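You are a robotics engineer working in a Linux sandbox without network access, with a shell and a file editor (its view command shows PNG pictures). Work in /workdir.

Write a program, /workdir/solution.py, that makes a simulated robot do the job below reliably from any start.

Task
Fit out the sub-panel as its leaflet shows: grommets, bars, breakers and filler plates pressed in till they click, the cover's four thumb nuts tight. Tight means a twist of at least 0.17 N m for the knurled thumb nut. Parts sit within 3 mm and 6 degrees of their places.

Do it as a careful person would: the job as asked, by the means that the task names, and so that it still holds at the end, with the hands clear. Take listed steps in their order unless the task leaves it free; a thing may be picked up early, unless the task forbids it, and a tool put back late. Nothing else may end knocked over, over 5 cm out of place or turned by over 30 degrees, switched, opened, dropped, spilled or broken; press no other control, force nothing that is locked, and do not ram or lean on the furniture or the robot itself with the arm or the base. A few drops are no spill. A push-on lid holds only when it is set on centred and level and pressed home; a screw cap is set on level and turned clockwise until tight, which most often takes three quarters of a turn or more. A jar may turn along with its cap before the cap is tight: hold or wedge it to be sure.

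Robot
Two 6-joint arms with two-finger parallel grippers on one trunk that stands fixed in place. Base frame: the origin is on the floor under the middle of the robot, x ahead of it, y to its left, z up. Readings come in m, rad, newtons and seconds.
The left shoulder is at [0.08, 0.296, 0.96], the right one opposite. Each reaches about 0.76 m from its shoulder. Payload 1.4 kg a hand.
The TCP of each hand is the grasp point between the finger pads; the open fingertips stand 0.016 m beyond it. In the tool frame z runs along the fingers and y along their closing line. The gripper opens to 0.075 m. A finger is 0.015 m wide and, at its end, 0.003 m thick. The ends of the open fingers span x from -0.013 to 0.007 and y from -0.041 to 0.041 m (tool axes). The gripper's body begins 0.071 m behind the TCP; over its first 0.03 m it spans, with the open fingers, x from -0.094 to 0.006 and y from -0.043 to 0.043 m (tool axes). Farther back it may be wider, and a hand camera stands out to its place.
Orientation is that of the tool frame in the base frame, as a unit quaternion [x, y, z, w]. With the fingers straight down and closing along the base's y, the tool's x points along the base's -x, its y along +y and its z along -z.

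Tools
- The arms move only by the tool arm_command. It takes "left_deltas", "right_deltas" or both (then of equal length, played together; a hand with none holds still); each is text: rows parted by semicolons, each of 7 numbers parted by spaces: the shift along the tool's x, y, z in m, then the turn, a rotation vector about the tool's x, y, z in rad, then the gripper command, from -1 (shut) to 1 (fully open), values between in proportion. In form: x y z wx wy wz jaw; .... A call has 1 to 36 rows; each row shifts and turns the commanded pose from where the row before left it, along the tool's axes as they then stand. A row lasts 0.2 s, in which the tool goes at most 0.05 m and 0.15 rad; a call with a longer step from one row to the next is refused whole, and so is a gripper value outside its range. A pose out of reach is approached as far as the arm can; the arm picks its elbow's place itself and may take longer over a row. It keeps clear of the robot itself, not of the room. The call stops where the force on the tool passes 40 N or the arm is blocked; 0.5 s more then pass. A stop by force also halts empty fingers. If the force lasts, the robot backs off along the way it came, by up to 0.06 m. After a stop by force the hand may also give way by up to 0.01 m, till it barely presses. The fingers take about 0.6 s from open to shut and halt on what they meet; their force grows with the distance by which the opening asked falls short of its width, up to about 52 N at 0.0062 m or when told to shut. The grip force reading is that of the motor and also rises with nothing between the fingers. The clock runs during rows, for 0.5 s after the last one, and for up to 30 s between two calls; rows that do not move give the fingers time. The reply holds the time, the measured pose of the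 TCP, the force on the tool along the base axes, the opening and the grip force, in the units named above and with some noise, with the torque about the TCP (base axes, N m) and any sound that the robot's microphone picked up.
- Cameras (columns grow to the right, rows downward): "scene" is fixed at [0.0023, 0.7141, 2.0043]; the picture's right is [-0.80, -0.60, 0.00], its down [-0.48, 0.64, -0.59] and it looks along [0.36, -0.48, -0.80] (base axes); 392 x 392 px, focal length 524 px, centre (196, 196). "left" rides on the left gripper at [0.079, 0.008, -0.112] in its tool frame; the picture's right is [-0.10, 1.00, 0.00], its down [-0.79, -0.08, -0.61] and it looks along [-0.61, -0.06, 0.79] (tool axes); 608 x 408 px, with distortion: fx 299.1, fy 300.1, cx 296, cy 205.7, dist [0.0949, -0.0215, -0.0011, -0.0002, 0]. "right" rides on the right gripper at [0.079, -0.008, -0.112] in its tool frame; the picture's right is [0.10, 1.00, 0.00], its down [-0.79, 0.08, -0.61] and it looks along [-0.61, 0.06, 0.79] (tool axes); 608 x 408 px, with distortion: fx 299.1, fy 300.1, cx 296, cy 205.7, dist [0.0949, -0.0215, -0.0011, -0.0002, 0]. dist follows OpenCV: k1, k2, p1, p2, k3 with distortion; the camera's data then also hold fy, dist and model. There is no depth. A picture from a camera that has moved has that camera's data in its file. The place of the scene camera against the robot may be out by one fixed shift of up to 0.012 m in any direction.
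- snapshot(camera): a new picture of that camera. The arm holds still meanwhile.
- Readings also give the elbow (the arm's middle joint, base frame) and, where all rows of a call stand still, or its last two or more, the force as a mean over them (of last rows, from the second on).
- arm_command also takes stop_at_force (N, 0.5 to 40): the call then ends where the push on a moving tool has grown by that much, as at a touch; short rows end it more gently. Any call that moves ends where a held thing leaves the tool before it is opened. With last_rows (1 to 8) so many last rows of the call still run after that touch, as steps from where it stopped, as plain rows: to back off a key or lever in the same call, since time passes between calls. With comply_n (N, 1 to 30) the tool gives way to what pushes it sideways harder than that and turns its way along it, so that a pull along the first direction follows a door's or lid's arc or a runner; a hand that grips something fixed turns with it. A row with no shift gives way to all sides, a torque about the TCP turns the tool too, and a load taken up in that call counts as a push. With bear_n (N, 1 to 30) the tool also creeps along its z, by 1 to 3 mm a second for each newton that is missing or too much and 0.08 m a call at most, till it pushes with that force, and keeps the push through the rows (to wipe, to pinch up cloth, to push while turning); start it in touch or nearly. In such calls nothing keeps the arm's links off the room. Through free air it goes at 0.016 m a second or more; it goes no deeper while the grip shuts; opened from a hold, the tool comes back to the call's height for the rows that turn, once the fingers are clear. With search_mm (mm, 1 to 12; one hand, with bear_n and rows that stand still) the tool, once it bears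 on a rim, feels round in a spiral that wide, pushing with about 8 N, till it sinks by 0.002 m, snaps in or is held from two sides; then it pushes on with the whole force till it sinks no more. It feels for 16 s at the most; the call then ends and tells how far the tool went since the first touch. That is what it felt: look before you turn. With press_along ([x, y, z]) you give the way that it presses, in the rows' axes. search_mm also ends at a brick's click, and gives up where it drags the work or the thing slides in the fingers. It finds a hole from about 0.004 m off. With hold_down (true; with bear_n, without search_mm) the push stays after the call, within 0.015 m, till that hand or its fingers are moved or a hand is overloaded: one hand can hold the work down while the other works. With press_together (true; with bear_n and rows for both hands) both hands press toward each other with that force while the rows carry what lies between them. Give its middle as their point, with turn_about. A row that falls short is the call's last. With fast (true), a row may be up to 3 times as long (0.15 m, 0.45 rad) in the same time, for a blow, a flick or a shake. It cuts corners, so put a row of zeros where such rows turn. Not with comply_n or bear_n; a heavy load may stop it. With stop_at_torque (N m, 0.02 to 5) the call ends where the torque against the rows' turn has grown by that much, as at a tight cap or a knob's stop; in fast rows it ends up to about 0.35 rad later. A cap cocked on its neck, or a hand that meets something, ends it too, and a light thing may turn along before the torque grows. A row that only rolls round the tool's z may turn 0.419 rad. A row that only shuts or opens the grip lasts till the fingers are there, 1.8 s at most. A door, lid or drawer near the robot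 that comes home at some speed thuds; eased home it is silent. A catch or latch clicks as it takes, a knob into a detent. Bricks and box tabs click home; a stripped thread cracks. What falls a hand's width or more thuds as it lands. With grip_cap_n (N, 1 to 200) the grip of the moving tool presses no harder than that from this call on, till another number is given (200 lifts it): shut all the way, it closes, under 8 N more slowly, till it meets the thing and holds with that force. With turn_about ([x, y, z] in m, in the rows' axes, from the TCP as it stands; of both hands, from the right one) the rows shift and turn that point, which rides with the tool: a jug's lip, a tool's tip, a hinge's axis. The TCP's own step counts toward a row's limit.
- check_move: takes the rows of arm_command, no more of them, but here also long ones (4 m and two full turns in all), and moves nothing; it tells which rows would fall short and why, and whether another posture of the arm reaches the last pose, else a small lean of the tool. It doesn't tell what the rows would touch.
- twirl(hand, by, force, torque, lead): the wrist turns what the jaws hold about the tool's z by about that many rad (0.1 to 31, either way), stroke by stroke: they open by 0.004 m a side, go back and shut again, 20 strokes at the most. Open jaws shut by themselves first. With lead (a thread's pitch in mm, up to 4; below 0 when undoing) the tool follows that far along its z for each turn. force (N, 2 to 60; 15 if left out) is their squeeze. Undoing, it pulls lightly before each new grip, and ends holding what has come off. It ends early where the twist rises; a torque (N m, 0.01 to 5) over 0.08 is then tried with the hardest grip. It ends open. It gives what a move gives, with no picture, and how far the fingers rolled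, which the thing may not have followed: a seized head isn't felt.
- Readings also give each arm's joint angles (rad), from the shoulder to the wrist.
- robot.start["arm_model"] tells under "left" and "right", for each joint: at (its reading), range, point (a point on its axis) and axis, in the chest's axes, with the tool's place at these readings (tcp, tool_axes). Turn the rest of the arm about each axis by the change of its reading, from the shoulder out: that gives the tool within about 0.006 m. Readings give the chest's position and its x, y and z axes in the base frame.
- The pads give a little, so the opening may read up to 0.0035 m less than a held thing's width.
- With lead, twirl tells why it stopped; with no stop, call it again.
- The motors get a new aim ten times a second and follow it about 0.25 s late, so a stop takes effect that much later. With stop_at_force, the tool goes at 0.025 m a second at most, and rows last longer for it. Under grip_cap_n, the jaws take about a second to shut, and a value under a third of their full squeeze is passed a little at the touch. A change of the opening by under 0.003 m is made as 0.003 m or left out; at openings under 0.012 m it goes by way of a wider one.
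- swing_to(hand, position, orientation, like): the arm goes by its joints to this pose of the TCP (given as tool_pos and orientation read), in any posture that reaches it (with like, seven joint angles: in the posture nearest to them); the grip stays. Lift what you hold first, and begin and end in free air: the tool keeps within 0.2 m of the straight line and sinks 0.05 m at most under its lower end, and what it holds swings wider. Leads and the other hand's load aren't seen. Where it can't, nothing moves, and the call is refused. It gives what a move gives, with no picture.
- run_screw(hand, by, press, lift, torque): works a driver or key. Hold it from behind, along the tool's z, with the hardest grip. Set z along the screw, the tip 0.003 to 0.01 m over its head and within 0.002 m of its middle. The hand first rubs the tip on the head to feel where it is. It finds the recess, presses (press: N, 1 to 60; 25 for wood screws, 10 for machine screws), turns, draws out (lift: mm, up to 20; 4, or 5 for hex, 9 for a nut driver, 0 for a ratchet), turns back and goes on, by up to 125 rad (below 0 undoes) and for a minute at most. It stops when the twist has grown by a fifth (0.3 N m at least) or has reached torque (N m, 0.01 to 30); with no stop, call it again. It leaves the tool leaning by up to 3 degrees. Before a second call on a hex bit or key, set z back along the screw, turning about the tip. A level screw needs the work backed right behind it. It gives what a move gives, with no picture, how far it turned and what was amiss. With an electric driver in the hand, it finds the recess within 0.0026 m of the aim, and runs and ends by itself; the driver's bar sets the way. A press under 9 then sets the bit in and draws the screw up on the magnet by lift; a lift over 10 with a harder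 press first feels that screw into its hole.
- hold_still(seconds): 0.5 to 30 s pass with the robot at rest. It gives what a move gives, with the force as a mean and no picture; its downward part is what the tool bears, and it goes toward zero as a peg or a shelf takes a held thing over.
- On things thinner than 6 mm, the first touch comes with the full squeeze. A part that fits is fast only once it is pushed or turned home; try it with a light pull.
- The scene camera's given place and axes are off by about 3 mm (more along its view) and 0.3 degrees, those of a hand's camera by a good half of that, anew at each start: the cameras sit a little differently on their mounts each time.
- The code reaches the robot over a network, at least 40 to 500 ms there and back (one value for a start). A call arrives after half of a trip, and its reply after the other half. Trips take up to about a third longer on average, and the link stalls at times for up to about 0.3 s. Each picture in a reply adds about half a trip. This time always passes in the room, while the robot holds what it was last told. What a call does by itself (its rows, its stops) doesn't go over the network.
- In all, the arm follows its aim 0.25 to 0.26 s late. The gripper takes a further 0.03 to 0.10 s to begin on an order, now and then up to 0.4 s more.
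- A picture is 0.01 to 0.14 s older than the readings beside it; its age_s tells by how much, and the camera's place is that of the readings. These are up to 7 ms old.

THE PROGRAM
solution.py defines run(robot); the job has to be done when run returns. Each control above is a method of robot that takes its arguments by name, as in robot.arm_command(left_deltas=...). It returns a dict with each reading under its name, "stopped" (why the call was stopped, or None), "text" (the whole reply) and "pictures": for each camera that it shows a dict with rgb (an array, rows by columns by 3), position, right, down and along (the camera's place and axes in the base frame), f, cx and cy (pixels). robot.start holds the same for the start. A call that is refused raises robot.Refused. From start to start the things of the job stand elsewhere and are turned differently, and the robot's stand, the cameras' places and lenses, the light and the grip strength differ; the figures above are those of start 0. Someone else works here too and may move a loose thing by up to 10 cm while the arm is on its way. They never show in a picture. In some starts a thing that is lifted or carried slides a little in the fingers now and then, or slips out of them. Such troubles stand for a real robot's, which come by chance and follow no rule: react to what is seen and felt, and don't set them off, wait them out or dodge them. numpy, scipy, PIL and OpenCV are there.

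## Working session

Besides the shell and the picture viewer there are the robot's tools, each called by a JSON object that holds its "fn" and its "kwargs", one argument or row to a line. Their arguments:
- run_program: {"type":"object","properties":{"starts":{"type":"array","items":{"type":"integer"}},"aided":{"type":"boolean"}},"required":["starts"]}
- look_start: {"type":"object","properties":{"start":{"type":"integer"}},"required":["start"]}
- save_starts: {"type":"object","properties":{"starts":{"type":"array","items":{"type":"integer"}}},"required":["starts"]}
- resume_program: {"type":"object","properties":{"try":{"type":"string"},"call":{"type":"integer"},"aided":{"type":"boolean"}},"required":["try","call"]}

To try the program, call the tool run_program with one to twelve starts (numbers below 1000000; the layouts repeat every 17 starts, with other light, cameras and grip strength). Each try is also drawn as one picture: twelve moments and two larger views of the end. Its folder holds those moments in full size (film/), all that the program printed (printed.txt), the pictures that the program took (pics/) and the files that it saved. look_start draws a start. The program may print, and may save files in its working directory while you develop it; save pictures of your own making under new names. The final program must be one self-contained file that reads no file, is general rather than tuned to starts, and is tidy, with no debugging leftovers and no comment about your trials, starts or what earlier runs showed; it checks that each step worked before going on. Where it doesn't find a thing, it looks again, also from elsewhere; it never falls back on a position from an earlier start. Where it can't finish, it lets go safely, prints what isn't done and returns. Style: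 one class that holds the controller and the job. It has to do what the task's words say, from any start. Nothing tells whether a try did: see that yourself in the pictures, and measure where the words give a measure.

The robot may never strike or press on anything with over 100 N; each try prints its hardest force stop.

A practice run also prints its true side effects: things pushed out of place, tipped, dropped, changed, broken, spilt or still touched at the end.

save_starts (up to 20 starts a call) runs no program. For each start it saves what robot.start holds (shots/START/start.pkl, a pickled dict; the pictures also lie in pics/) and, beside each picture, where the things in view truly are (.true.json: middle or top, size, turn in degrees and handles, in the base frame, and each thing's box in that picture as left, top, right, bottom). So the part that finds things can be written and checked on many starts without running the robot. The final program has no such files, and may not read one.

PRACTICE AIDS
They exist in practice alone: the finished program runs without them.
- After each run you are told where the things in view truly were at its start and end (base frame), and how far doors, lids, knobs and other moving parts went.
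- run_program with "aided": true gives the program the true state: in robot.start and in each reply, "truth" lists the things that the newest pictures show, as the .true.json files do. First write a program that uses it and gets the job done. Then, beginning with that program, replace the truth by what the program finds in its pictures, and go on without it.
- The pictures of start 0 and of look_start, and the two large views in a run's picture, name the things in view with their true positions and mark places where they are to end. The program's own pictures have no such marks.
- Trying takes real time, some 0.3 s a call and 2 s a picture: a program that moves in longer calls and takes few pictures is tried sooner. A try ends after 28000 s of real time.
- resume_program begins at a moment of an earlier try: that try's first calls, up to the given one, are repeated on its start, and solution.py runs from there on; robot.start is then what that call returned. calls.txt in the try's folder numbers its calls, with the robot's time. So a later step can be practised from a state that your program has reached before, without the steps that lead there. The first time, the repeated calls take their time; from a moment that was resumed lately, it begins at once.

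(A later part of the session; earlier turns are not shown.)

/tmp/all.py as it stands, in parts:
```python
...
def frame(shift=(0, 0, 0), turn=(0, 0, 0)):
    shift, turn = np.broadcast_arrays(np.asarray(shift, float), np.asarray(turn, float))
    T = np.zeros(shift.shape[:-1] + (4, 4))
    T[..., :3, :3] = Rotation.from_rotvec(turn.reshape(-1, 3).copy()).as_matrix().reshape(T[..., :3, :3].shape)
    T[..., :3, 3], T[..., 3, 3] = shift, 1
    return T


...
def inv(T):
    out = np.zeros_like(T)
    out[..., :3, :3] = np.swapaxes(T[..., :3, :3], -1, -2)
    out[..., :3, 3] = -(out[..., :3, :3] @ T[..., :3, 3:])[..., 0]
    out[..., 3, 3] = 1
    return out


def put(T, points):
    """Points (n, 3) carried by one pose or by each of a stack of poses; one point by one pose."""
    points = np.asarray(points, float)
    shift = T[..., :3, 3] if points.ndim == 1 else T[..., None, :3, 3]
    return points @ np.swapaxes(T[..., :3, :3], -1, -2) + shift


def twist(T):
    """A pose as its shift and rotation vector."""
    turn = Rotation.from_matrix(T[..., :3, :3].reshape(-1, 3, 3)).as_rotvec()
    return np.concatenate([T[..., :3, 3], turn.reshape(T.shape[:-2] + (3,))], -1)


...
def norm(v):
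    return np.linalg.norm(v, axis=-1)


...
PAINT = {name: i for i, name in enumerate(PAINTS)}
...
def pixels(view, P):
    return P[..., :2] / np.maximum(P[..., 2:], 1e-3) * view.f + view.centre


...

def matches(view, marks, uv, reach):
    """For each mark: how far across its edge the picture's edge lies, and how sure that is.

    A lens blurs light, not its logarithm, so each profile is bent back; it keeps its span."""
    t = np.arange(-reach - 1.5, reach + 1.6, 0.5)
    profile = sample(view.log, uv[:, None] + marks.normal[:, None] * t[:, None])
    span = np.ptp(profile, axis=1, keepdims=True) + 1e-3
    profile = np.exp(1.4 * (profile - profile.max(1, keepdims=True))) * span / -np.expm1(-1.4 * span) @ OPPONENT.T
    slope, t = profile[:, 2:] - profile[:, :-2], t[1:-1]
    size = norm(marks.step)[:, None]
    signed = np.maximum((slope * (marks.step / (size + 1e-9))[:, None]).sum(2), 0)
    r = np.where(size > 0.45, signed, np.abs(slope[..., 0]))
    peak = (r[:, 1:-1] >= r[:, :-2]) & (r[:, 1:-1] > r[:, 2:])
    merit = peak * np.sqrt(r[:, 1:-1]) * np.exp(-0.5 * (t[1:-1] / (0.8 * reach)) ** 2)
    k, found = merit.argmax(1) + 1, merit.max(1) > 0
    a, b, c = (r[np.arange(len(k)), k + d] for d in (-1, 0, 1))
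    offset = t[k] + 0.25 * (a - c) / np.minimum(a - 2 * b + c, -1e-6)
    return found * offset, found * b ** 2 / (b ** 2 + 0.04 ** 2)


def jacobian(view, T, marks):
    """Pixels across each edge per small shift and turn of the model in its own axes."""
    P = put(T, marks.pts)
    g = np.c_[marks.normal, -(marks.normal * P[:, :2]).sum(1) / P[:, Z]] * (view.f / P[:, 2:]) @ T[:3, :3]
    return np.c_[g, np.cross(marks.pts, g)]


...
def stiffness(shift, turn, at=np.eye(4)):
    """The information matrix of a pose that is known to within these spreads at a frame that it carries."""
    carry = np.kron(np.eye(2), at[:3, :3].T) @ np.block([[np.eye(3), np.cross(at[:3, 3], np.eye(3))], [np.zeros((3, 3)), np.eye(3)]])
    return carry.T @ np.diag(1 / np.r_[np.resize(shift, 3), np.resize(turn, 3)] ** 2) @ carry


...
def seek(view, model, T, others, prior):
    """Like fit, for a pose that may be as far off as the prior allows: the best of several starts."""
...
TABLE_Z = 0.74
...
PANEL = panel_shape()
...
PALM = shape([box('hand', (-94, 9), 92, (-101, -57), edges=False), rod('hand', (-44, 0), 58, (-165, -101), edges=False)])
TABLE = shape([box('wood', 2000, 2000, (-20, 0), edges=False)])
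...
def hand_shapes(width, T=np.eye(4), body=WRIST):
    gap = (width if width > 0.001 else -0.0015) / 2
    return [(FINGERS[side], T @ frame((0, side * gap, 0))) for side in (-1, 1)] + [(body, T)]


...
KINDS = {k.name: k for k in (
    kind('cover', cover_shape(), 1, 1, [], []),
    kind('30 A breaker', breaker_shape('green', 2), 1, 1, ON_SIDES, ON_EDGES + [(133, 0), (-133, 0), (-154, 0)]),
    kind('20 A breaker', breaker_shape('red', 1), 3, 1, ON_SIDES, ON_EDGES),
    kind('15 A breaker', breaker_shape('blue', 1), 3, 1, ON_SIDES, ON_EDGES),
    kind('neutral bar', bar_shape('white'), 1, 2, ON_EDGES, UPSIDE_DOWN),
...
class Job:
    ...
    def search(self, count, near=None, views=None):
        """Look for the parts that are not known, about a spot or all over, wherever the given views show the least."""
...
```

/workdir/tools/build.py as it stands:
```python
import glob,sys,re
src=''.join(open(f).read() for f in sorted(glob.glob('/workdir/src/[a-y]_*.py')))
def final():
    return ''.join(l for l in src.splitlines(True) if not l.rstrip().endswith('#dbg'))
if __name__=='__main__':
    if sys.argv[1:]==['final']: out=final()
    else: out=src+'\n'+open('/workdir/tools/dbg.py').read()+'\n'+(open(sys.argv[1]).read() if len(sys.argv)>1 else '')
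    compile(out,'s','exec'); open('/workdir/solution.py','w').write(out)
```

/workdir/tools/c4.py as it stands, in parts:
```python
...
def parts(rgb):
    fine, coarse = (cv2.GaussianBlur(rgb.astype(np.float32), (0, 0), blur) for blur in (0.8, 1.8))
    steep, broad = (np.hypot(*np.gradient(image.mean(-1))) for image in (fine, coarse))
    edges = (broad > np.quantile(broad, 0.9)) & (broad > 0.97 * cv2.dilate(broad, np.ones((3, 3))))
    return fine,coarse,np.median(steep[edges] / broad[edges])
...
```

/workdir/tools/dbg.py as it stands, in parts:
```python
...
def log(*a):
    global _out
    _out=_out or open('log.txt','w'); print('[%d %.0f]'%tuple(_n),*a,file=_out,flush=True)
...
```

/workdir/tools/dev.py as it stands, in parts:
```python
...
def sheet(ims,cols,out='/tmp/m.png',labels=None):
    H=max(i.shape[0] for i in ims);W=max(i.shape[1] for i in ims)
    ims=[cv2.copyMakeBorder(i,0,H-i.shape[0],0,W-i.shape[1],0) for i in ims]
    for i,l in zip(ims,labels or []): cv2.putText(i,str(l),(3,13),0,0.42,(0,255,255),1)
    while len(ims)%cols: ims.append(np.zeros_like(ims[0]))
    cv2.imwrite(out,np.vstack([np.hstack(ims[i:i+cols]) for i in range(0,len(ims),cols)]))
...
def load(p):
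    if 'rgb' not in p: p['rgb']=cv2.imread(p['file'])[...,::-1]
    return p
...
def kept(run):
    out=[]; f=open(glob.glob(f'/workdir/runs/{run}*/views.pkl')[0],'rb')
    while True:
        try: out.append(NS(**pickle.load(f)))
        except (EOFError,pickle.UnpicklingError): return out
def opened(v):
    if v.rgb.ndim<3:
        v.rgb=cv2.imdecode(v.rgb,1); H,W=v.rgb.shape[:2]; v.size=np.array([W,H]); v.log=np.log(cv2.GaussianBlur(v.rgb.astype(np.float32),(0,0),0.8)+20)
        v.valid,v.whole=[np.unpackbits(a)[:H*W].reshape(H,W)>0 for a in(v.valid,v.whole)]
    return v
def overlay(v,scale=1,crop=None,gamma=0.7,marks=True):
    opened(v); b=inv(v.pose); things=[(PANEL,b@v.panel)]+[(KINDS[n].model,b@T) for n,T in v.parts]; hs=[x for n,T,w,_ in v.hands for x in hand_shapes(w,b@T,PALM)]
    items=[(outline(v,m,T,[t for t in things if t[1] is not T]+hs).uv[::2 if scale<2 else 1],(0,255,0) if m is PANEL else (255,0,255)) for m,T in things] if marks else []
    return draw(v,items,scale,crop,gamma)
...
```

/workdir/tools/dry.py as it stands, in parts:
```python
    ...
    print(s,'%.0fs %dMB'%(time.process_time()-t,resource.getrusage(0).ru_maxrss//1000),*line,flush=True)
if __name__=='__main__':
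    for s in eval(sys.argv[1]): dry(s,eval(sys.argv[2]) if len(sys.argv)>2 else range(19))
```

```bash
cd /workdir; sed -n '/^\[1340 /,/^\[1359 /p' runs/042_start59/log.txt | grep -v "settle\|travel" | cut -c1-130 | grep "view\|held"; echo; sed -n '/^\[1345 /,/^\[1410 /p' runs/042_start65/log.txt | grep -v "settle\|travel" | cut -c1-130 | grep "view\|held\|local" | head -40;  sed -n '/^\[474 /,/^\[496 /p' runs/042_start65/log.txt | grep -v "settle\|travel" | cut -c1-130 | grep "view\|held\|offered"
```

```text
[1342 3178]    view 210 inspect
[1349 3186]    view 211 held
[1349 3186]    held 0.11 52 [ 1.  -0.   0.6 -0.1 -0.2  0. ]
[1349 3186]    held 0.20 52 [ 1.9  0.   0.7  0.  -0.1 -0. ]
[1349 3186]    held 0.21 53 [ 2.5  0.  -0.2  0.1 -7.3 -0. ]
[1351 3194]    view 212 hover
[1351 3194]    held 0.16 50 [ 0.7  0.   0.5 -0.  -0.  -0. ]
[1351 3194]    held 0.22 52 [ 1.8  0.   0.1  0.1 -0.5 -0. ]
[1351 3194]    held 0.24 53 [  2.1   0.   -0.5   0.1 -31.   -0. ]
[1353 3196]    view 213 hover
[1353 3196]    held 0.15 51 [ 0.7 -0.   0.5 -0.  -0.1  0. ]
[1353 3196]    held 0.20 51 [ 1.9  0.   0.   0.1 -0.1 -0. ]
[1353 3196]    held 0.24 52 [  2.9   0.1  -1.4   0.1 -29.5  -0. ]
[1359 3209]    view 214 stood

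[1345 2932]    view 170 stood
[1348 2943]    view 171 inspect
[1354 2952]    view 172 held
[1354 2952]    held 0.16 54 [-0.2 -0.  -0.1 -0.1  0.   0. ]
[1354 2952]    held 0.16 54 [-0.5 -0.   0.4 -0.1 -0.1  0. ]
[1354 2952]    held 0.17 53 [-0.1 -0.   0.9 -0.1 76.6  0. ]
[1357 2962]    view 173 hover
[1357 2962]    held 0.20 52 [-0.3 -0.  -0.1 -0.1  0.  -0. ]
[1357 2962]    held 0.20 53 [-0.7 -0.   0.4 -0.1 -0.  -0. ]
[1357 2962]    held 0.21 52 [-0.9 -0.   1.  -0.1  8.4 -0. ]
[1359 2964]    view 174 hover
[1359 2964]    held 0.21 53 [-0.2 -0.  -0.1 -0.1 -0.1 -0. ]
[1359 2964]    held 0.22 53 [-0.6 -0.   0.5 -0.1 -0.3 -0. ]
[1359 2964]    held 0.23 52 [-0.9 -0.   1.2 -0.1  6.9 -0. ]
[1366 2981]    view 175 stood
[1368 2983]    view 176 inspect
[1375 2993]    view 177 held
[1375 2993]    held 0.22 52 [-0.5 -0.  -0.3 -0.1  0.3  0. ]
[1375 2993]    held 0.23 51 [-1.  -0.1  0.5 -0.2  0.3  0.1]
[1375 2993]    held 0.27 51 [ -2.2  -0.1   2.2  -0.2 -10.5   0.1]
[1378 3003]    view 178 hover
[1378 3003]    held 0.22 52 [-0.5 -0.  -0.4 -0.1 -0.   0. ]
[1378 3003]    held 0.24 52 [-0.6 -0.  -0.4 -0.1 -0.3  0. ]
[1378 3003]    held 0.25 51 [ -1.   -0.   -0.   -0.2 -28.6   0.1]
[1380 3005]    view 179 hover
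[1380 3005]    held 0.21 52 [-0.4 -0.  -0.2 -0.1  0.1  0. ]
[1380 3005]    held 0.22 52 [-0.5 -0.  -0.3 -0.1 -0.1  0. ]
[1380 3005]    held 0.21 51 [ -0.8  -0.    0.1  -0.1 -10.1   0. ]
[1382 3006]    view 180 hover
[1382 3006]    held 0.22 52 [-0.3 -0.  -0.2 -0.1  0.1  0. ]
[1382 3006]    held 0.23 52 [-0.5 -0.  -0.1 -0.1  0.3  0. ]
[1382 3006]    held 0.24 51 [ -0.4  -0.   -0.3  -0.1 -15.    0. ]
[1388 3019]    view 181 stood
[1390 3021]    view 182 inspect
[1396 3029]    view 183 held
[1396 3029]    held 0.28 52 [-0.3 -0.1 -0.1 -0.1  0.1  0. ]
[1396 3029]    held 0.32 52 [-1.4 -0.1  1.2 -0.1  1.7  0.1]
[1396 3029]    held 0.35 51 [-2.  -0.2  2.2 -0.2  0.4  0.1]
[1398 3035]    view 184 hover
[1398 3035]    held 0.34 52 [ 0.1 -0.1  0.1 -0.2 -0.6 -0. ]
[474 1212]    view 85 held
[474 1212]    held 0.86 104 [ 0.3  0.4  0.6 -2.3  0.1  1.8]
[478 1224]    view 86 offer
[478 1224]    offered 0.83 103 [ -1.6  -1.1  -1.8  -0.4  -9.9 -10.3]
[486 1237]    view 87 taken
[486 1237]    held 0.37 77 [-0.1 -0.2  0.1 -2.5  1.7 -3.3]
[486 1237]    held 0.38 93 [-1.7 -0.1  3.6 -1.6 -5.5 -3.1]
[486 1237]    held 0.50 63 [  -3.    -0.3   -4.7   -3.1 -141.1   -7.1]
[488 1242]    view 88 hover
[488 1242]    held 0.46 69 [ 0.  -0.1  0.  -1.3 -5.8 -3.2]
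[488 1242]    held 0.48 68 [-0.2 -0.1  1.7 -1.   1.6 -2.4]
[488 1242]    held 0.54 79 [ 1.3 -0.2  2.3 -1.7 61.2 -3.6]
[491 1246]    view 89 hover
[493 1247]    view 90 hover
[493 1247]    held 0.46 62 [-0.1 -0.1 -0.  -1.1 13.  -1.8]
[493 1247]    held 0.48 60 [-0.4 -0.1 -1.  -1.2 -4.4 -1.9]
[493 1247]    held 0.59 63 [  2.5  -0.1   4.5  -1.3 116.4  -1.3]
[495 1250]    view 91 hover
[501 1263]    view 92 stood
[504 1274]    view 93 inspect
[510 1283]    view 94 held
[510 1283]    held 0.76 81 [-1.4  0.3 -0.3 -0.2  4.2  5.5]
[512 1290]    view 95 hover
[512 1290]    held 0.63 80 [ 0.   0.1  0.  -0.8  3.1 -0.6]
[516 1295]    view 96 hover
[516 1295]    held 0.77 95 [ 0.1  0.1 -0.  -0.8  4.9 -2.4]
[533 1336]    view 97 inspect
[540 1346]    view 98 held
[540 1346]    held 0.60 261 [-0.3  0.5 -0.2 -1.  -2.8 -0.8]
[544 1362]    view 99 offer
[544 1362]    offered 0.72 364 [ 0.   2.3  0.2 -2.3 -2.7 -3.6]
[556 1389]    view 100 offer
[556 1389]    offered 0.72 356 [-0.6  2.7  0.6 -1.7  3.7 -3.5]
[564 1402]    view 101 taken
[564 1402]    held 0.68 355 [-1.3 -0.6  0.6  4.8 -2.1 -4.2]
[566 1410]    view 102 hover
[566 1410]    held 0.63 347 [-0.  -0.1  0.1 -0.4  3.2  1. ]
[574 1419]    view 103 hover
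[574 1419]    held 0.63 348 [-0.1  0.   0.1  0.1 -0.5  1.1]
[595 1466]    view 104 inspect
[604 1477]    view 105 held
[604 1477]    held 0.59 239 [-0.7  0.7 -0.5 -4.2 -2.5 -0.2]
[610 1488]    view 106 stood
[612 1493]    view 107 inspect
[621 1505]    view 108 held
[621 1505]    held 0.63 184 [-1.2  0.3  0.5 -0.6  1.2  5.1]
[623 1511]    view 109 hover
[623 1511]    held 0.67 187 [-0.2  0.  -0.  -1.4  8.3  1.6]
[628 1516]    view 110 hover
[628 1516]    held 0.66 191 [-0.   0.  -0.   0.8 -1.2 -0.4]
[649 1564]    view 111 inspect
[655 1572]    view 112 held
[655 1572]    held 0.50 167 [ 0.2  0.8  0.2 -2.2  1.4  1.5]
[655 1572]    held 0.48 167 [ 0.4  0.7 -0.  -2.4  2.6  1.6]
[655 1572]    held 0.47 166 [ 0.5  0.7 -0.2 -2.1  4.1  1.4]
[659 1586]    view 113 offer
[659 1586]    offered 0.76 210 [-1.2  2.7  0.6  3.8  4.1 -4.7]
[669 1602]    view 114 taken
[669 1602]    held 0.73 201 [-1.7 -0.4  0.   5.2 -1.9 -8.2]
[671 1610]    view 115 hover
[671 1610]    held 0.64 201 [-0.  -0.2  0.  -0.1  2.3 -1. ]
[678 1618]    view 116 hover
[678 1618]    held 0.65 200 [-0.  -0.1  0.  -0.8  1.9  0.2]
[702 1665]    view 117 inspect
[708 1674]    view 118 held
[708 1674]    held 0.48 155 [-0.5  0.3  0.3  0.3 -5.1 -0.8]
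[708 1674]    held 0.49 156 [ -0.6   0.3   0.3   1.2 -11.   -0.2]
[708 1674]    held 0.51 154 [ -0.6   0.3   0.2   2.6 -19.1  -0.8]
[712 1687]    view 119 offer
[712 1687]    offered 0.68 195 [ -0.9   0.1  -0.9 -10.7  -0.8   5.4]
[721 1701]    view 120 taken
[721 1701]    held 0.66 201 [-1.1 -0.3 -0.2  6.2 -3.8 -6. ]
[723 1709]    view 121 hover
[723 1709]    held 0.62 208 [ 0.2 -0.3  0.1  3.4 -7.2 -3.6]
[726 1713]    view 122 hover
[726 1713]    held 0.62 207 [-0.  -0.1 -0.  -1.3  3.6  0.2]
[755 1763]    view 123 inspect
[757 1767]    view 124 search
[759 1773]    view 125 search
[761 1780]    view 126 inspect
[768 1790]    view 127 held
[768 1790]    held 0.69 79 [-0.7  0.1  0.5 -2.4  5.7  0.8]
[772 1804]    view 128 offer
[772 1804]    offered 0.78 181 [-1.9  1.7  0.3 23.   3.5 -3.9]
[783 1821]    view 129 taken
[783 1821]    held 0.76 186 [-1.5 -0.3 -0.1  1.6  4.1 -4.1]
[785 1828]    view 130 hover
[785 1828]    held 0.67 191 [-0.  -0.1  0.   1.   0.3 -1. ]
[792 1836]    view 131 hover
[792 1836]    held 0.65 193 [-0.  -0.   0.   0.9  2.6  0.4]
[834 1907]    view 132 inspect
[840 1916]    view 133 held
[840 1916]    held 0.55 81 [-0.9  0.1 -0.1 -2.2 -0.7  0.4]
[844 1929]    view 134 offer
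[844 1929]    offered 0.84 183 [-2.   2.   0.4 26.2  0.8 -5.7]
[854 1945]    view 135 taken
[854 1945]    held 0.75 186 [-1.9 -0.3  0.3  1.2  0.8 -2. ]
[856 1952]    view 136 hover
[856 1952]    held 0.64 195 [-0.  -0.1  0.  -0.3 -1.8  0.2]
[866 1962]    view 137 hover
[866 1962]    held 0.59 192 [-0.  -0.  -0.  -1.4  2.4  0.9]
[894 2021]    view 138 inspect
[904 2033]    view 139 held
[904 2033]    held 0.52 174 [-1.3  0.4 -1.6 -4.1  0.1  7.3]
[910 2048]    view 140 stood
[913 2062]    view 141 inspect
[920 2072]    view 142 held
[920 2072]    held 0.64 205 [-1.4 -0.3 -0.1  0.7  0.5 -2.8]
[922 2080]    view 143 hover
[922 2080]    held 0.56 205 [ 0.1 -0.2  0.1  2.2 -3.  -1.8]
[929 2087]    view 144 hover
[929 2087]    held 0.58 197 [ 0.   0.  -0.  -0.8  0.7  0.9]
[954 2128]    view 145 inspect
[960 2136]    view 146 held
[960 2136]    held 0.67 341 [ 0.5 -0.6  0.7  3.5  5.3 -3.7]
[962 2142]    view 147 hover
[962 2142]    held 0.73 362 [ 0.  -0.   0.  -0.4  2.4  0.9]
[966 2147]    view 148 hover
[966 2147]    held 0.73 341 [ 0.   0.   0.   0.3  0.1 -0. ]
[994 2185]    view 149 laid
[996 2193]    view 150 inspect
[1002 2201]    view 151 held
[1002 2201]    held 0.25 53 [ 0.6 -0.1  0.4 -0.2 -0.2  0. ]
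[1002 2201]    held 0.29 52 [-0.1 -0.1  2.  -0.4  0.6  0. ]
[1002 2201]    held 0.37 52 [ -1.7  -0.2   3.8  -0.6 -30.1   0. ]
[1004 2208]    view 152 hover
[1004 2208]    held 0.33 52 [ 0.1 -0.1  0.  -0.5 -0.2 -0.1]
[1004 2208]    held 0.34 52 [ 0.5 -0.1 -0.5 -0.5 -0.4 -0.1]
[1004 2208]    held 0.36 52 [ 1.3 -0.1 -1.5 -0.5 13.3 -0.1]
[1007 2212]    view 153 hover
[1007 2212]    held 0.38 52 [ 0.  -0.1 -0.  -0.4 -0.  -0. ]
[1007 2212]    held 0.41 52 [ 0.5 -0.1 -0.8 -0.5 -0.6 -0.1]
[1007 2212]    held 0.43 52 [ 0.7 -0.1 -1.2 -0.5 -7.  -0.1]
[1017 2224]    view 154 hover
[1017 2224]    held 0.38 51 [ 0.  -0.1 -0.1 -0.4 -0.3 -0.1]
[1017 2224]    held 0.41 51 [ 0.5 -0.1 -0.8 -0.6 -0.6 -0.1]
[1017 2224]    held 0.43 51 [ 0.9 -0.1 -1.5 -0.7  2.5 -0.1]
[1028 2239]    view 155 hover
[1028 2239]    held 0.43 51 [ 0.  -0.1 -0.1 -0.5 -0.3 -0.1]
[1028 2239]    held 0.45 52 [ 0.6 -0.1 -1.  -0.6 -0.5 -0.1]
[1028 2239]    held 0.48 52 [ 1.4 -0.1 -1.9 -0.7 16.1 -0.1]
[1039 2252]    view 156 hover
[1039 2252]    held 0.44 51 [-0.  -0.  -0.  -0.1 -3.5 -0. ]
[1039 2252]    held 0.46 52 [ 0.7 -0.  -1.2 -0.2 -0.8 -0. ]
[1039 2252]    held 0.48 52 [ 1.4 -0.1 -2.1 -0.3  7.5 -0. ]
[1053 2269]    view 157 hover
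[1053 2269]    held 0.50 51 [-0.  -0.1 -0.  -0.4 -3.4 -0.1]
[1053 2269]    held 0.52 50 [ 0.6 -0.1 -1.  -0.5 -0.6 -0.1]
[1053 2269]    held 0.54 52 [ 1.3 -0.1 -1.9 -0.7 10.  -0.1]
[1063 2282]    view 158 hover
[1063 2282]    held 0.47 50 [-0.  -0.1 -0.  -0.2 -2.5 -0. ]
[1063 2282]    held 0.51 49 [ 0.6 -0.1 -0.9 -0.3 -0.4 -0.1]
[1063 2282]    held 0.57 50 [ 1.7 -0.1 -2.3 -0.5 25.6 -0.1]
[1079 2302]    view 159 hover
[1079 2302]    held 0.53 51 [-0.  -0.  -0.  -0.2 -2.  -0. ]
[1092 2319]    view 160 hover
[1092 2319]    held 0.51 50 [-0.  -0.  -0.  -0.  -1.5 -0. ]
[1103 2333]    view 161 hover
[1103 2333]    held 0.53 51 [-0.   0.  -0.   0.1 -0.9  0. ]
[1124 2365]    view 162 nut
[1204 2604]    view 163 inspect
[1220 2624]    view 164 held
[1220 2624]    held 0.11 53 [-0.2  0.  -0.2  0.   0.   0. ]
[1220 2624]    held 0.14 58 [-3.5 -0.  -1.6 -0.1  0.4 -0. ]
[1220 2624]    held 0.18 46 [18.4  0.  15.8  0.  20.4  0. ]
[1222 2632]    view 165 hover
[1222 2632]    held 0.24 53 [ 0.4 -0.   0.3 -0.1 -0.  -0. ]
[1222 2632]    held 0.28 53 [-0.  -0.1  1.3 -0.2  0.5 -0. ]
[1222 2632]    held 0.33 51 [-0.6 -0.1  2.6 -0.3 25.6 -0. ]
[1227 2637]    view 166 hover
[1227 2637]    held 0.37 52 [ 0.1 -0.1  0.1 -0.4 -0.1 -0.1]
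[1227 2637]    held 0.38 52 [-0.3 -0.1  0.8 -0.5 -0.3 -0.1]
[1227 2637]    held 0.41 52 [-0.8 -0.2  1.7 -0.6  9.9 -0.1]
[1245 2666]    view 167 nut
[1333 2912]    view 168 inspect
[1339 2920]    view 169 held
[1339 2920]    held 0.18 52 [-1.5 -0.  -0.9 -0.   0.1 -0. ]
[1339 2920]    held 0.20 52 [ 6.4  0.   4.7  0.  -0.2  0. ]
[1339 2920]    held 0.20 52 [  1.    0.    1.6   0.  -73.3  -0. ]
[1345 2932]    view 170 stood
[1348 2943]    view 171 inspect
[1354 2952]    view 172 held
[1354 2952]    held 0.16 54 [-0.2 -0.  -0.1 -0.1  0.   0. ]
[1354 2952]    held 0.16 54 [-0.5 -0.   0.4 -0.1 -0.1  0. ]
[1354 2952]    held 0.17 53 [-0.1 -0.   0.9 -0.1 76.6  0. ]
[1357 2962]    view 173 hover
[1357 2962]    held 0.20 52 [-0.3 -0.  -0.1 -0.1  0.  -0. ]
[1357 2962]    held 0.20 53 [-0.7 -0.   0.4 -0.1 -0.  -0. ]
[1357 2962]    held 0.21 52 [-0.9 -0.   1.  -0.1  8.4 -0. ]
[1359 2964]    view 174 hover
[1359 2964]    held 0.21 53 [-0.2 -0.  -0.1 -0.1 -0.1 -0. ]
[1359 2964]    held 0.22 53 [-0.6 -0.   0.5 -0.1 -0.3 -0. ]
[1359 2964]    held 0.23 52 [-0.9 -0.   1.2 -0.1  6.9 -0. ]
[1366 2981]    view 175 stood
[1368 2983]    view 176 inspect
[1375 2993]    view 177 held
[1375 2993]    held 0.22 52 [-0.5 -0.  -0.3 -0.1  0.3  0. ]
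[1375 2993]    held 0.23 51 [-1.  -0.1  0.5 -0.2  0.3  0.1]
[1375 2993]    held 0.27 51 [ -2.2  -0.1   2.2  -0.2 -10.5   0.1]
[1378 3003]    view 178 hover
[1378 3003]    held 0.22 52 [-0.5 -0.  -0.4 -0.1 -0.   0. ]
[1378 3003]    held 0.24 52 [-0.6 -0.  -0.4 -0.1 -0.3  0. ]
[1378 3003]    held 0.25 51 [ -1.   -0.   -0.   -0.2 -28.6   0.1]
[1380 3005]    view 179 hover
[1380 3005]    held 0.21 52 [-0.4 -0.  -0.2 -0.1  0.1  0. ]
[1380 3005]    held 0.22 52 [-0.5 -0.  -0.3 -0.1 -0.1  0. ]
[1380 3005]    held 0.21 51 [ -0.8  -0.    0.1  -0.1 -10.1   0. ]
[1382 3006]    view 180 hover
[1382 3006]    held 0.22 52 [-0.3 -0.  -0.2 -0.1  0.1  0. ]
[1382 3006]    held 0.23 52 [-0.5 -0.  -0.1 -0.1  0.3  0. ]
[1382 3006]    held 0.24 51 [ -0.4  -0.   -0.3  -0.1 -15.    0. ]
[1388 3019]    view 181 stood
[1390 3021]    view 182 inspect
[1396 3029]    view 183 held
[1396 3029]    held 0.28 52 [-0.3 -0.1 -0.1 -0.1  0.1  0. ]
[1396 3029]    held 0.32 52 [-1.4 -0.1  1.2 -0.1  1.7  0.1]
[1396 3029]    held 0.35 51 [-2.  -0.2  2.2 -0.2  0.4  0.1]
[1398 3035]    view 184 hover
[1398 3035]    held 0.34 52 [ 0.1 -0.1  0.1 -0.2 -0.6 -0. ]
[1398 3035]    held 0.39 51 [-1.  -0.2  1.5 -0.3 -0.6 -0.1]
[1398 3035]    held 0.58 50 [ -3.2  -0.3   4.3  -0.6 -46.4  -0.1]
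[1405 3042]    view 185 hover
[1405 3042]    held 0.64 48 [-0.  -0.2  0.  -0.9 -0.1 -0.3]
[1417 3054]    view 186 hover
[1417 3054]    held 0.65 47 [-0.  -0.1  0.  -0.5  5.  -0.1]
[1428 3066]    view 187 hover
[1428 3066]    held 0.63 50 [ 0.  -0.   0.  -0.3  0.5 -0.1]
[1440 3080]    view 188 hover
[1440 3080]    held 0.68 47 [ 0. -0. -0. -0.  0. -0.]
[1450 3090]    view 189 hover
[1450 3090]    held 0.67 47 [-0.  -0.  -0.  -0.1  1.5  0. ]
[1460 3101]    view 190 hover
[1460 3101]    held 0.69 48 [ 0.   0.   0.  -0.1  1.6  0. ]
[1471 3114]    view 191 hover
[1471 3114]    held 0.66 50 [ 0.  -0.  -0.  -0.1 -2.6 -0. ]
[1482 3127]    view 192 hover
[1482 3127]    held 0.67 50 [ 0.  -0.   0.  -0.  -1.4 -0. ]
[1493 3140]    view 193 hover
[1493 3140]    held 0.66 48 [-0.  -0.  -0.  -0.1 -0.6 -0. ]
[1505 3156]    view 194 hover
[1505 3156]    held 0.69 50 [ 0.   0.  -0.   0.1 -2.3  0.1]
[1508 3158]    view 195 hover
[1508 3158]    held 0.69 50 [-0.   0.  -0.   0.  -1.9  0. ]
[1516 3167]    view 196 hover
[1516 3167]    held 0.68 50 [-0.  -0.  -0.  -0.  -0.3 -0. ]
[1527 3181]    view 197 hover
[1527 3181]    held 0.68 50 [ 0.   0.  -0.  -0.  -2.4  0. ]
[1539 3195]    view 198 hover
[1539 3195]    held 0.67 49 [-0.   0.  -0.   0.1  0.9  0. ]
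[1550 3209]    view 199 hover
[1550 3209]    held 0.66 50 [ 0.   0.  -0.   0.1 -0.3  0. ]
[1563 3223]    view 200 hover
[1563 3223]    held 0.66 50 [ 0.  -0.  -0.  -0.1 -0.2 -0. ]
[1575 3238]    view 201 hover
[1575 3238]    held 0.69 49 [-0. -0. -0. -0. -1. -0.]
[1586 3250]    view 202 hover
[1586 3250]    held 0.71 50 [ 0.   0.  -0.   0.1  0.6 -0. ]
[1597 3264]    view 203 hover
[1597 3264]    held 0.69 49 [ 0.  -0.  -0.  -0.  -1.3 -0. ]
[1614 3290]    view 204 stood
[1617 3301]    view 205 inspect
[1623 3308]    view 206 held
[1623 3308]    held 0.48 55 [0.1 0.3 0.3 0.2 0.2 0.1]
[1623 3308]    held 0.51 55 [-0.8  0.3  1.7  0.1 -0.9  0.2]
[1623 3308]    held 0.56 52 [ -2.2   0.2   3.6   0.1 -27.2   0.1]
[1625 3314]    view 207 hover
[1625 3314]    held 0.60 54 [ 0.   0.2  0.   0.2 -1.4  0.1]
[1635 3326]    view 208 hover
[1635 3326]    held 0.70 55 [-0.   0.1 -0.   0.1  3.4  0. ]
[1645 3338]    view 209 hover
[1645 3338]    held 0.68 55 [0.  0.  0.  0.1 1.8 0. ]
[1657 3353]    view 210 hover
[1657 3353]    held 0.70 54 [0.  0.  0.  0.1 0.8 0. ]
[1675 3383]    view 211 nut
[1754 3626]    view 212 inspect
[1763 3638]    view 213 held
[1763 3638]    held 0.48 95 [ 0.4 -0.5  0.5  2.5 -1.5 -5.2]
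[1763 3638]    held 0.46 94 [-0.1 -0.5  1.4  2.2 -7.5 -4.3]
[1763 3638]    held 0.50 83 [ -0.3  -0.4   3.9   1.7 137.2  -3.2]
[1765 3644]    view 214 hover
[1765 3644]    held 0.61 96 [ 0.  -0.3  0.1  1.1 -2.8 -1.3]
[1770 3649]    view 215 hover
[1770 3649]    held 0.60 95 [ 0.   0.1 -0.  -0.7  0.8  1.3]
[1798 3706]    view 216 inspect
[1805 3715]    view 217 held
[1805 3715]    held 0.78 89 [ 0.5  0.5  0.3 -2.7 -0.8  3.8]
[1812 3728]    view 218 stood
[1815 3739]    view 219 inspect
[1823 3750]    view 220 held
[1823 3750]    held 0.48 87 [-0.4 -0.4  0.   2.4 -1.  -3.4]
[1823 3750]    held 0.49 87 [-0.6 -0.4  0.5  2.5 -4.2 -3.4]
[1823 3750]    held 0.50 87 [ -1.3  -0.3   1.9   2.1 -37.4  -2.7]
[1825 3756]    view 221 hover
[1825 3756]    held 0.61 93 [-0.  -0.3  0.   1.6 -6.3 -2.2]
[1832 3763]    view 222 hover
[1832 3763]    held 0.60 97 [ 0.  -0.2  0.   1.4 -2.3 -1.7]
```

```bash
cd /workdir; tools/r <<'EOF'
ims=[];lab=[]
for run,idx in (('042_start65',[172,173,184,151,87,88]),('042_start59',[211,212]),('042_start54',None),('042_start58',None)):
    V=kept(run)
    if idx is None: idx=[i for i,v in enumerate(V) if v.tag=='hover' and any(h[3] and v.parts[h[3][0]][0]=='thumb nut' for h in v.hands)][:1]
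    for i in idx:
        v=opened(V[i]); h=[h for h in v.hands if h[3]][0]; n,T=v.parts[h[3][0]]; c=pixels(v,put(inv(v.pose),put(T,KINDS[n].middle))); r=45 if 'nut' in n else 90
        for m in (False,True): ims.append(overlay(v,135/r,(c[0]-r,c[1]-r,c[0]+r,c[1]+r),gamma=1,marks=m)); lab.append(f'{run[-2:]} {i}')
sheet(ims,6,labels=lab)
EOF
```

```text
(no output)
```

View /tmp/m.png

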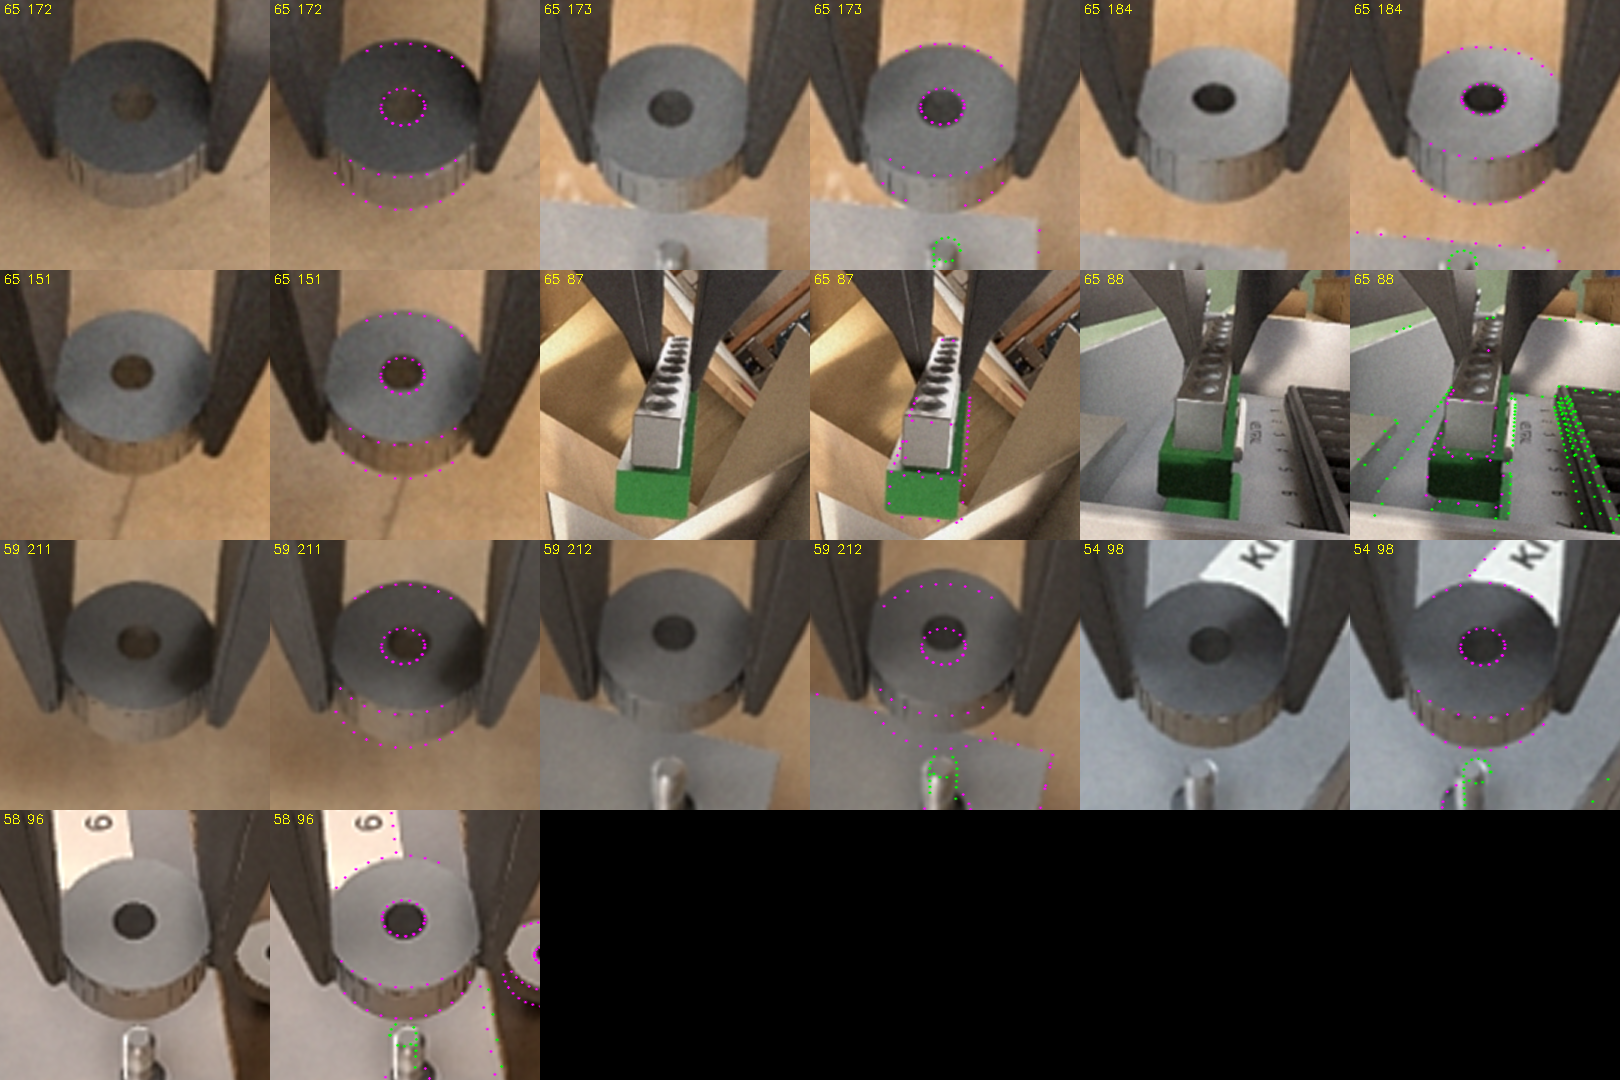

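```bash
cd /workdir; for r in 042_start{51,54,55,57,58,59,60,65} 041_start{43,47,34}; do echo -n "$r: "; python3 - $r <<'EOF'
import sys,re
out=[];on=False
for l in open(f'/workdir/runs/{sys.argv[1]}/log.txt'):
    if 'CHECKPOINT' in l and 'task' in l:
        t=int(l.split()[-1]); on=13<=t<=16
        if on: out.append(f'|{t}:')
    if on and ' down ' in l: out.append('%.0f'%float(l.split('|')[-2].split()[-1]))
print(' '.join(out))
EOF
done
```

```text
042_start51: |13: 4 |14: 7 |15: 8 |16: 17 6
042_start54: |13: 16 16 17 17 6 |14: 5 |15: 13 2 |16: 5
042_start55: |13: 7 |14: 20 20 19 20 9 |15: 7 |16: 18 18 7
042_start57: |13: 6 |14: 15 15 15 15 5 |15: 7 |16: 8
042_start58: |13: 7 |14: 7 |15: 7 |16: 6
042_start59: |13: 17 17 7 |14: 14 15 4 |15:
042_start60: |13: 6 |14: 7 |15: 6 |16: 7
042_start65: |13: 21 21 21 21 20 20 21 20 10 |14: 9 |15: 21 21 21 21 21 21 21 21 21 21 21 21 21 21 21 21 21 21 |16: 18 18 7
041_start43: |13: 7 |14: 8 |15: 6 |16: 8
041_start47: |13: 7 |14: 7 |15: 17 17 6 |16: 8
041_start34: |13: 5 |14: 17 6 |15: 6 |16: 18 7
```

```bash
cd /workdir; cat > tools/dn.py <<'EOF'
import sys,re,glob,collections,numpy as np
for pat in sys.argv[1:]:
    D=collections.defaultdict(list); H=collections.defaultdict(list)
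    for f in glob.glob(f'/workdir/runs/{pat}/log.txt'):
        n=0;last=None
        for l in open(f):
            if 'CHECKPOINT' in l and 'task' in l: n=0;last=None
            if ' down ' in l: n+=1; last=[float(x) for x in l.split('|')[-2].split()[-3:]]
            if ' wiggled' in l: last=[float(x) for x in re.findall(r'-?\d+\.\d*',l.split('wiggled')[1])]
            if 'RESULT' in l and n:
                k=re.search('grommet|bar|breaker|cover|nut|filler',l)[0]; D[k].append(n); H[k].append(last)
    print(pat)
    for k,v in D.items(): print('  %-8s n=%d downs mean %.2f max %d >2:%d'%(k,len(v),np.mean(v),max(v),sum(x>2 for x in v)),'last miss med',np.median(H[k],0).round(1),'sd',np.std(H[k],0).round(1))
EOF
python3 tools/dn.py '038_*' '041_start[34][3478]' '042_*'; grep -A3 "def nut_shape\|def grommet_shape\|def filler_shape" src_bak_041/d_parts.py
```

```text
038_*
  grommet  n=24 downs mean 1.92 max 12 >2:3 last miss med [ 0.4 -0.6  1.5] sd [0.6 0.7 0.7]
  bar      n=15 downs mean 1.07 max 2 >2:0 last miss med [ 0.  -0.3  1.8] sd [0.7 1.  0.8]
  breaker  n=55 downs mean 1.09 max 3 >2:1 last miss med [ 0.   0.8 -0.5] sd [0.7 1.  0.9]
  cover    n=7 downs mean 1.00 max 1 >2:0 last miss med [-1.1  0.1  1.2] sd [1.  1.1 0.7]
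  nut      n=25 downs mean 1.44 max 7 >2:2 last miss med [ 0.3 -0.2  6.6] sd [0.7 1.  1.4]
  filler   n=12 downs mean 1.33 max 3 >2:1 last miss med [0.  1.2 2.2] sd [0.9 1.1 1.2]
041_start[34][3478]
  grommet  n=14 downs mean 1.00 max 1 >2:0 last miss med [ 0.4 -1.2  1.6] sd [0.6 1.  1.6]
  bar      n=10 downs mean 1.10 max 2 >2:0 last miss med [ 0.  -0.6  1.9] sd [1.1 0.8 0.9]
  breaker  n=32 downs mean 1.06 max 2 >2:0 last miss med [-0.   0.8 -0.1] sd [0.9 1.2 0.9]
  cover    n=4 downs mean 2.00 max 5 >2:1 last miss med [-1.2  0.6  1.3] sd [1.  0.6 0.7]
  nut      n=15 downs mean 1.27 max 3 >2:1 last miss med [-0.3 -0.5  6.6] sd [0.5 1.  0.8]
  filler   n=7 downs mean 1.00 max 1 >2:0 last miss med [0.2 1.  1.7] sd [0.6 1.4 1.3]
042_*
  grommet  n=22 downs mean 1.68 max 9 >2:2 last miss med [0.2 0.  1. ] sd [0.6 0.7 1. ]
  bar      n=15 downs mean 1.00 max 1 >2:0 last miss med [-0.1 -0.1  1.7] sd [0.7 0.9 0.9]
  breaker  n=56 downs mean 1.05 max 2 >2:0 last miss med [0.2 0.2 1.2] sd [0.7 1.1 1.1]
  cover    n=8 downs mean 1.00 max 1 >2:0 last miss med [-1.3  0.4  1. ] sd [1.1 0.6 0.5]
  nut      n=30 downs mean 2.57 max 18 >2:9 last miss med [-0.2 -0.4  6.8] sd [0.9 1.3 3. ]
  filler   n=14 downs mean 2.71 max 14 >2:2 last miss med [-0.6  1.   2. ] sd [0.7 1.1 0.8]
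def grommet_shape():
    return shape([rod('white', (0, 0), (17.8, 20.7), (0, 1.6), sides=24), rod('white', (0, 0), 20.7, (1.6, 9), sides=24),
                  rod('white', (0, 0), 27, (9, 21), sides=32), rod('black', (0, 0), 13.2, (21, 21.1))])

--
def nut_shape():
    return shape([rod('metal', (0, 0), 14.2, (0, 5)), rod('metal', (0, 0), 24, (5, 15), sides=32),
                  rod('black', (0, 0), 5.8, (15, 15.1))])

--
def filler_shape():
    return shape([box('black', 24.4, 47.8, (0, 7.5), foot=1.7, step=2), box('black', 25, 54, (7.5, 9), step=2),
                  box('black', 11.2, 28.8, (9, 19), top=0.8, step=2)])
```

```bash
cd /workdir; cat > tools/held.py <<'EOF'
from dev import *
def held_views(pats,tags=('held',),kinds=None):
    out=[]
    for pat in pats:
        for d in sorted(glob.glob(f'/workdir/runs/{pat}')):
            run=d.split('/')[-1]
            for i,v in enumerate(kept(run)):
                h=[h for h in v.hands if h[3] and h[0]==v.hand]
                if h and v.tag in tags:
                    n,T=v.parts[h[0][3][0]]
                    if kinds and not any(k in n for k in kinds): continue
                    v.run,v.i,v.name,v.T,v.tool,v.width,v.k=run,i,n,T,h[0][1],h[0][2],h[0][3][0]; out.append(v)
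    return out
def problem(v):
    b=inv(v.pose); others=hand_shapes(v.width,inv(v.mount),PALM)+[(TABLE,b@frame((0,0,TABLE_Z))),(PANEL,b@v.panel)]+[(KINDS[n].model,b@T) for k,(n,T) in enumerate(v.parts) if k!=v.k and (n=='cover' or norm(T[:3,3]-v.T[:3,3])<0.15)]
    tool=inv(v.T)@v.tool
    return inv(tool@v.mount),others,tool
def shift(v,found,tool):
    """the part's displacement at the pad in tool axes: across ray, along ray, pitch"""
    T0=inv(tool@v.mount); mid=KINDS[v.name].middle; a,b=put(T0,mid),put(found.T,mid); ray=a/norm(a); ac=np.cross(v.mount[1,:3],ray)
    return (b-a)@ac*1000,(b-a)@ray*1000,twist(v.mount@found.T@inv(T0)@inv(v.mount))[4]*1000
if __name__=='__main__':
    pickle.dump(held_views(['038_*','041_start[34][3478]','042_*'],('held','taken','hover')),open('/workdir/data/held.pkl','wb'))
EOF
cd tools; python3 held.py; ls -la ../data/held.pkl; ./r <<'EOF'
from held import *
V=pickle.load(open('/workdir/data/held.pkl','rb'))
for k in ('nut','grommet','filler'): pickle.dump([v for v in V if k in v.name],open(f'/workdir/data/held_{k}.pkl','wb'))
import collections; print(collections.Counter((v.name,v.tag) for v in V))
EOF
```

```text
-rw-r--r-- 1 agent agent 631006966 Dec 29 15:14 ../data/held.pkl
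Counter({('thumb nut', 'hover'): 219, ('grommet', 'hover'): 162, ('15 A breaker', 'hover'): 127, ('20 A breaker', 'hover'): 126, ('filler plate', 'hover'): 91, ('15 A breaker', 'held'): 81, ('thumb nut', 'held'): 80, ('20 A breaker', 'held'): 78, ('grommet', 'held'): 67, ('filler plate', 'held'): 53, ('15 A breaker', 'taken'): 47, ('ground bar', 'hover'): 46, ('20 A breaker', 'taken'): 44, ('neutral bar', 'hover'): 43, ('30 A breaker', 'hover'): 40, ('cover', 'hover'): 40, ('ground bar', 'held'): 30, ('30 A breaker', 'held'): 26, ('cover', 'held'): 25, ('neutral bar', 'held'): 22, ('neutral bar', 'taken'): 18, ('ground bar', 'taken'): 17, ('30 A breaker', 'taken'): 16})
```

```bash
cd /workdir/tools; cat > h6.py <<'EOF'
from held import *
import dev
G=vars(dev)
def mirrored(model): return NS(**{**vars(model),'solids':[NS(**{**vars(s),'paint':-1}) if s.paint==PAINT['metal'] else s for s in model.solids]})
src=build.src; i=src.index('def matches'); j=src.index('def jacobian')
def variant(colour):
    s=src[i:j]
    if colour: s=s.replace("np.abs(slope[..., 0]))",f"norm(slope * (1, {colour}, {colour})))")
    exec(s,G)
def rayprior(v,T0,across,along,turn):
    mid=KINDS[v.name].middle; a=put(T0,mid); ray=a/norm(a); y=v.mount[1,:3]; y=y-ray*(y@ray); y/=norm(y)
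    F=np.eye(4); F[:3,:3]=np.c_[np.cross(y,ray),y,ray]; F[:3,3]=a
    return stiffness((across,0.0004,along),(0.01,turn,0.01),inv(T0)@F)
if __name__=='__main__':
  V=[opened(v) for v in pickle.load(open('/workdir/data/held_nut.pkl','rb')) if v.tag=='held']
  for colour,mir in ((0,0),(0,1),(1,1)):
    variant(colour); M=KINDS['thumb nut'].model; M=mirrored(M) if mir else M
    R=[];S=[]
    for v in V:
        T0,others,tool=problem(v); f=seek(v,M,T0,others,rayprior(v,T0,0.002,0.0002,0.012))
        if not f: continue
        m=f.marks; uv=pixels(v,put(f.T,m.pts)); off,sure=matches(v,m,uv,2); rad=norm(m.pts[:,:2]); out=m.pts*(1,1,0)/rad[:,None]
        g=((pixels(v,put(f.T,m.pts+out*1e-3))-uv)*m.normal).sum(1); r=off/g; row=[]
        for sel in (rad<0.005,(rad>0.011)&(m.pts[:,2]>0.0145),(rad>0.011)&(m.pts[:,2]<0.0055)):
            w=sure[sel]; row+=[(r[sel]*w).sum()/(w.sum()+1e-9),f.good[sel].mean() if sel.any() else 0]
        R.append(row); S.append([f.score,*shift(v,f,tool)])
    R,S=np.array(R),np.array(S); print(colour,mir,len(R),'radial mm hole/top/low',np.median(R[:,::2],0).round(2),R[:,::2].std(0).round(2),'good',R[:,1::2].mean(0).round(2),'score q',np.quantile(S[:,0],(0,.1,.5)).round(2),'across',np.quantile(S[:,1],(0,.1,.5,.9,1)).round(1))
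EOF
python3 h6.py
```

```text
0 0 80 radial mm hole/top/low [-0.02  0.03 -0.04] [0.18 0.19 0.51] good [0.55 0.46 0.16] score q [0.09 0.12 0.45] across [-2.  -1.1  0.3  1.2  2.5]
0 1 80 radial mm hole/top/low [-0.02 -0.02 -0.03] [0.12 0.13 0.16] good [0.64 0.69 0.54] score q [0.24 0.37 0.66] across [-1.8 -0.9  0.3  1.2  2.5]
1 1 80 radial mm hole/top/low [-0.03 -0.03 -0.03] [0.12 0.12 0.16] good [0.68 0.77 0.59] score q [0.31 0.45 0.73] across [-1.8 -0.9  0.3  1.2  2.5]
```

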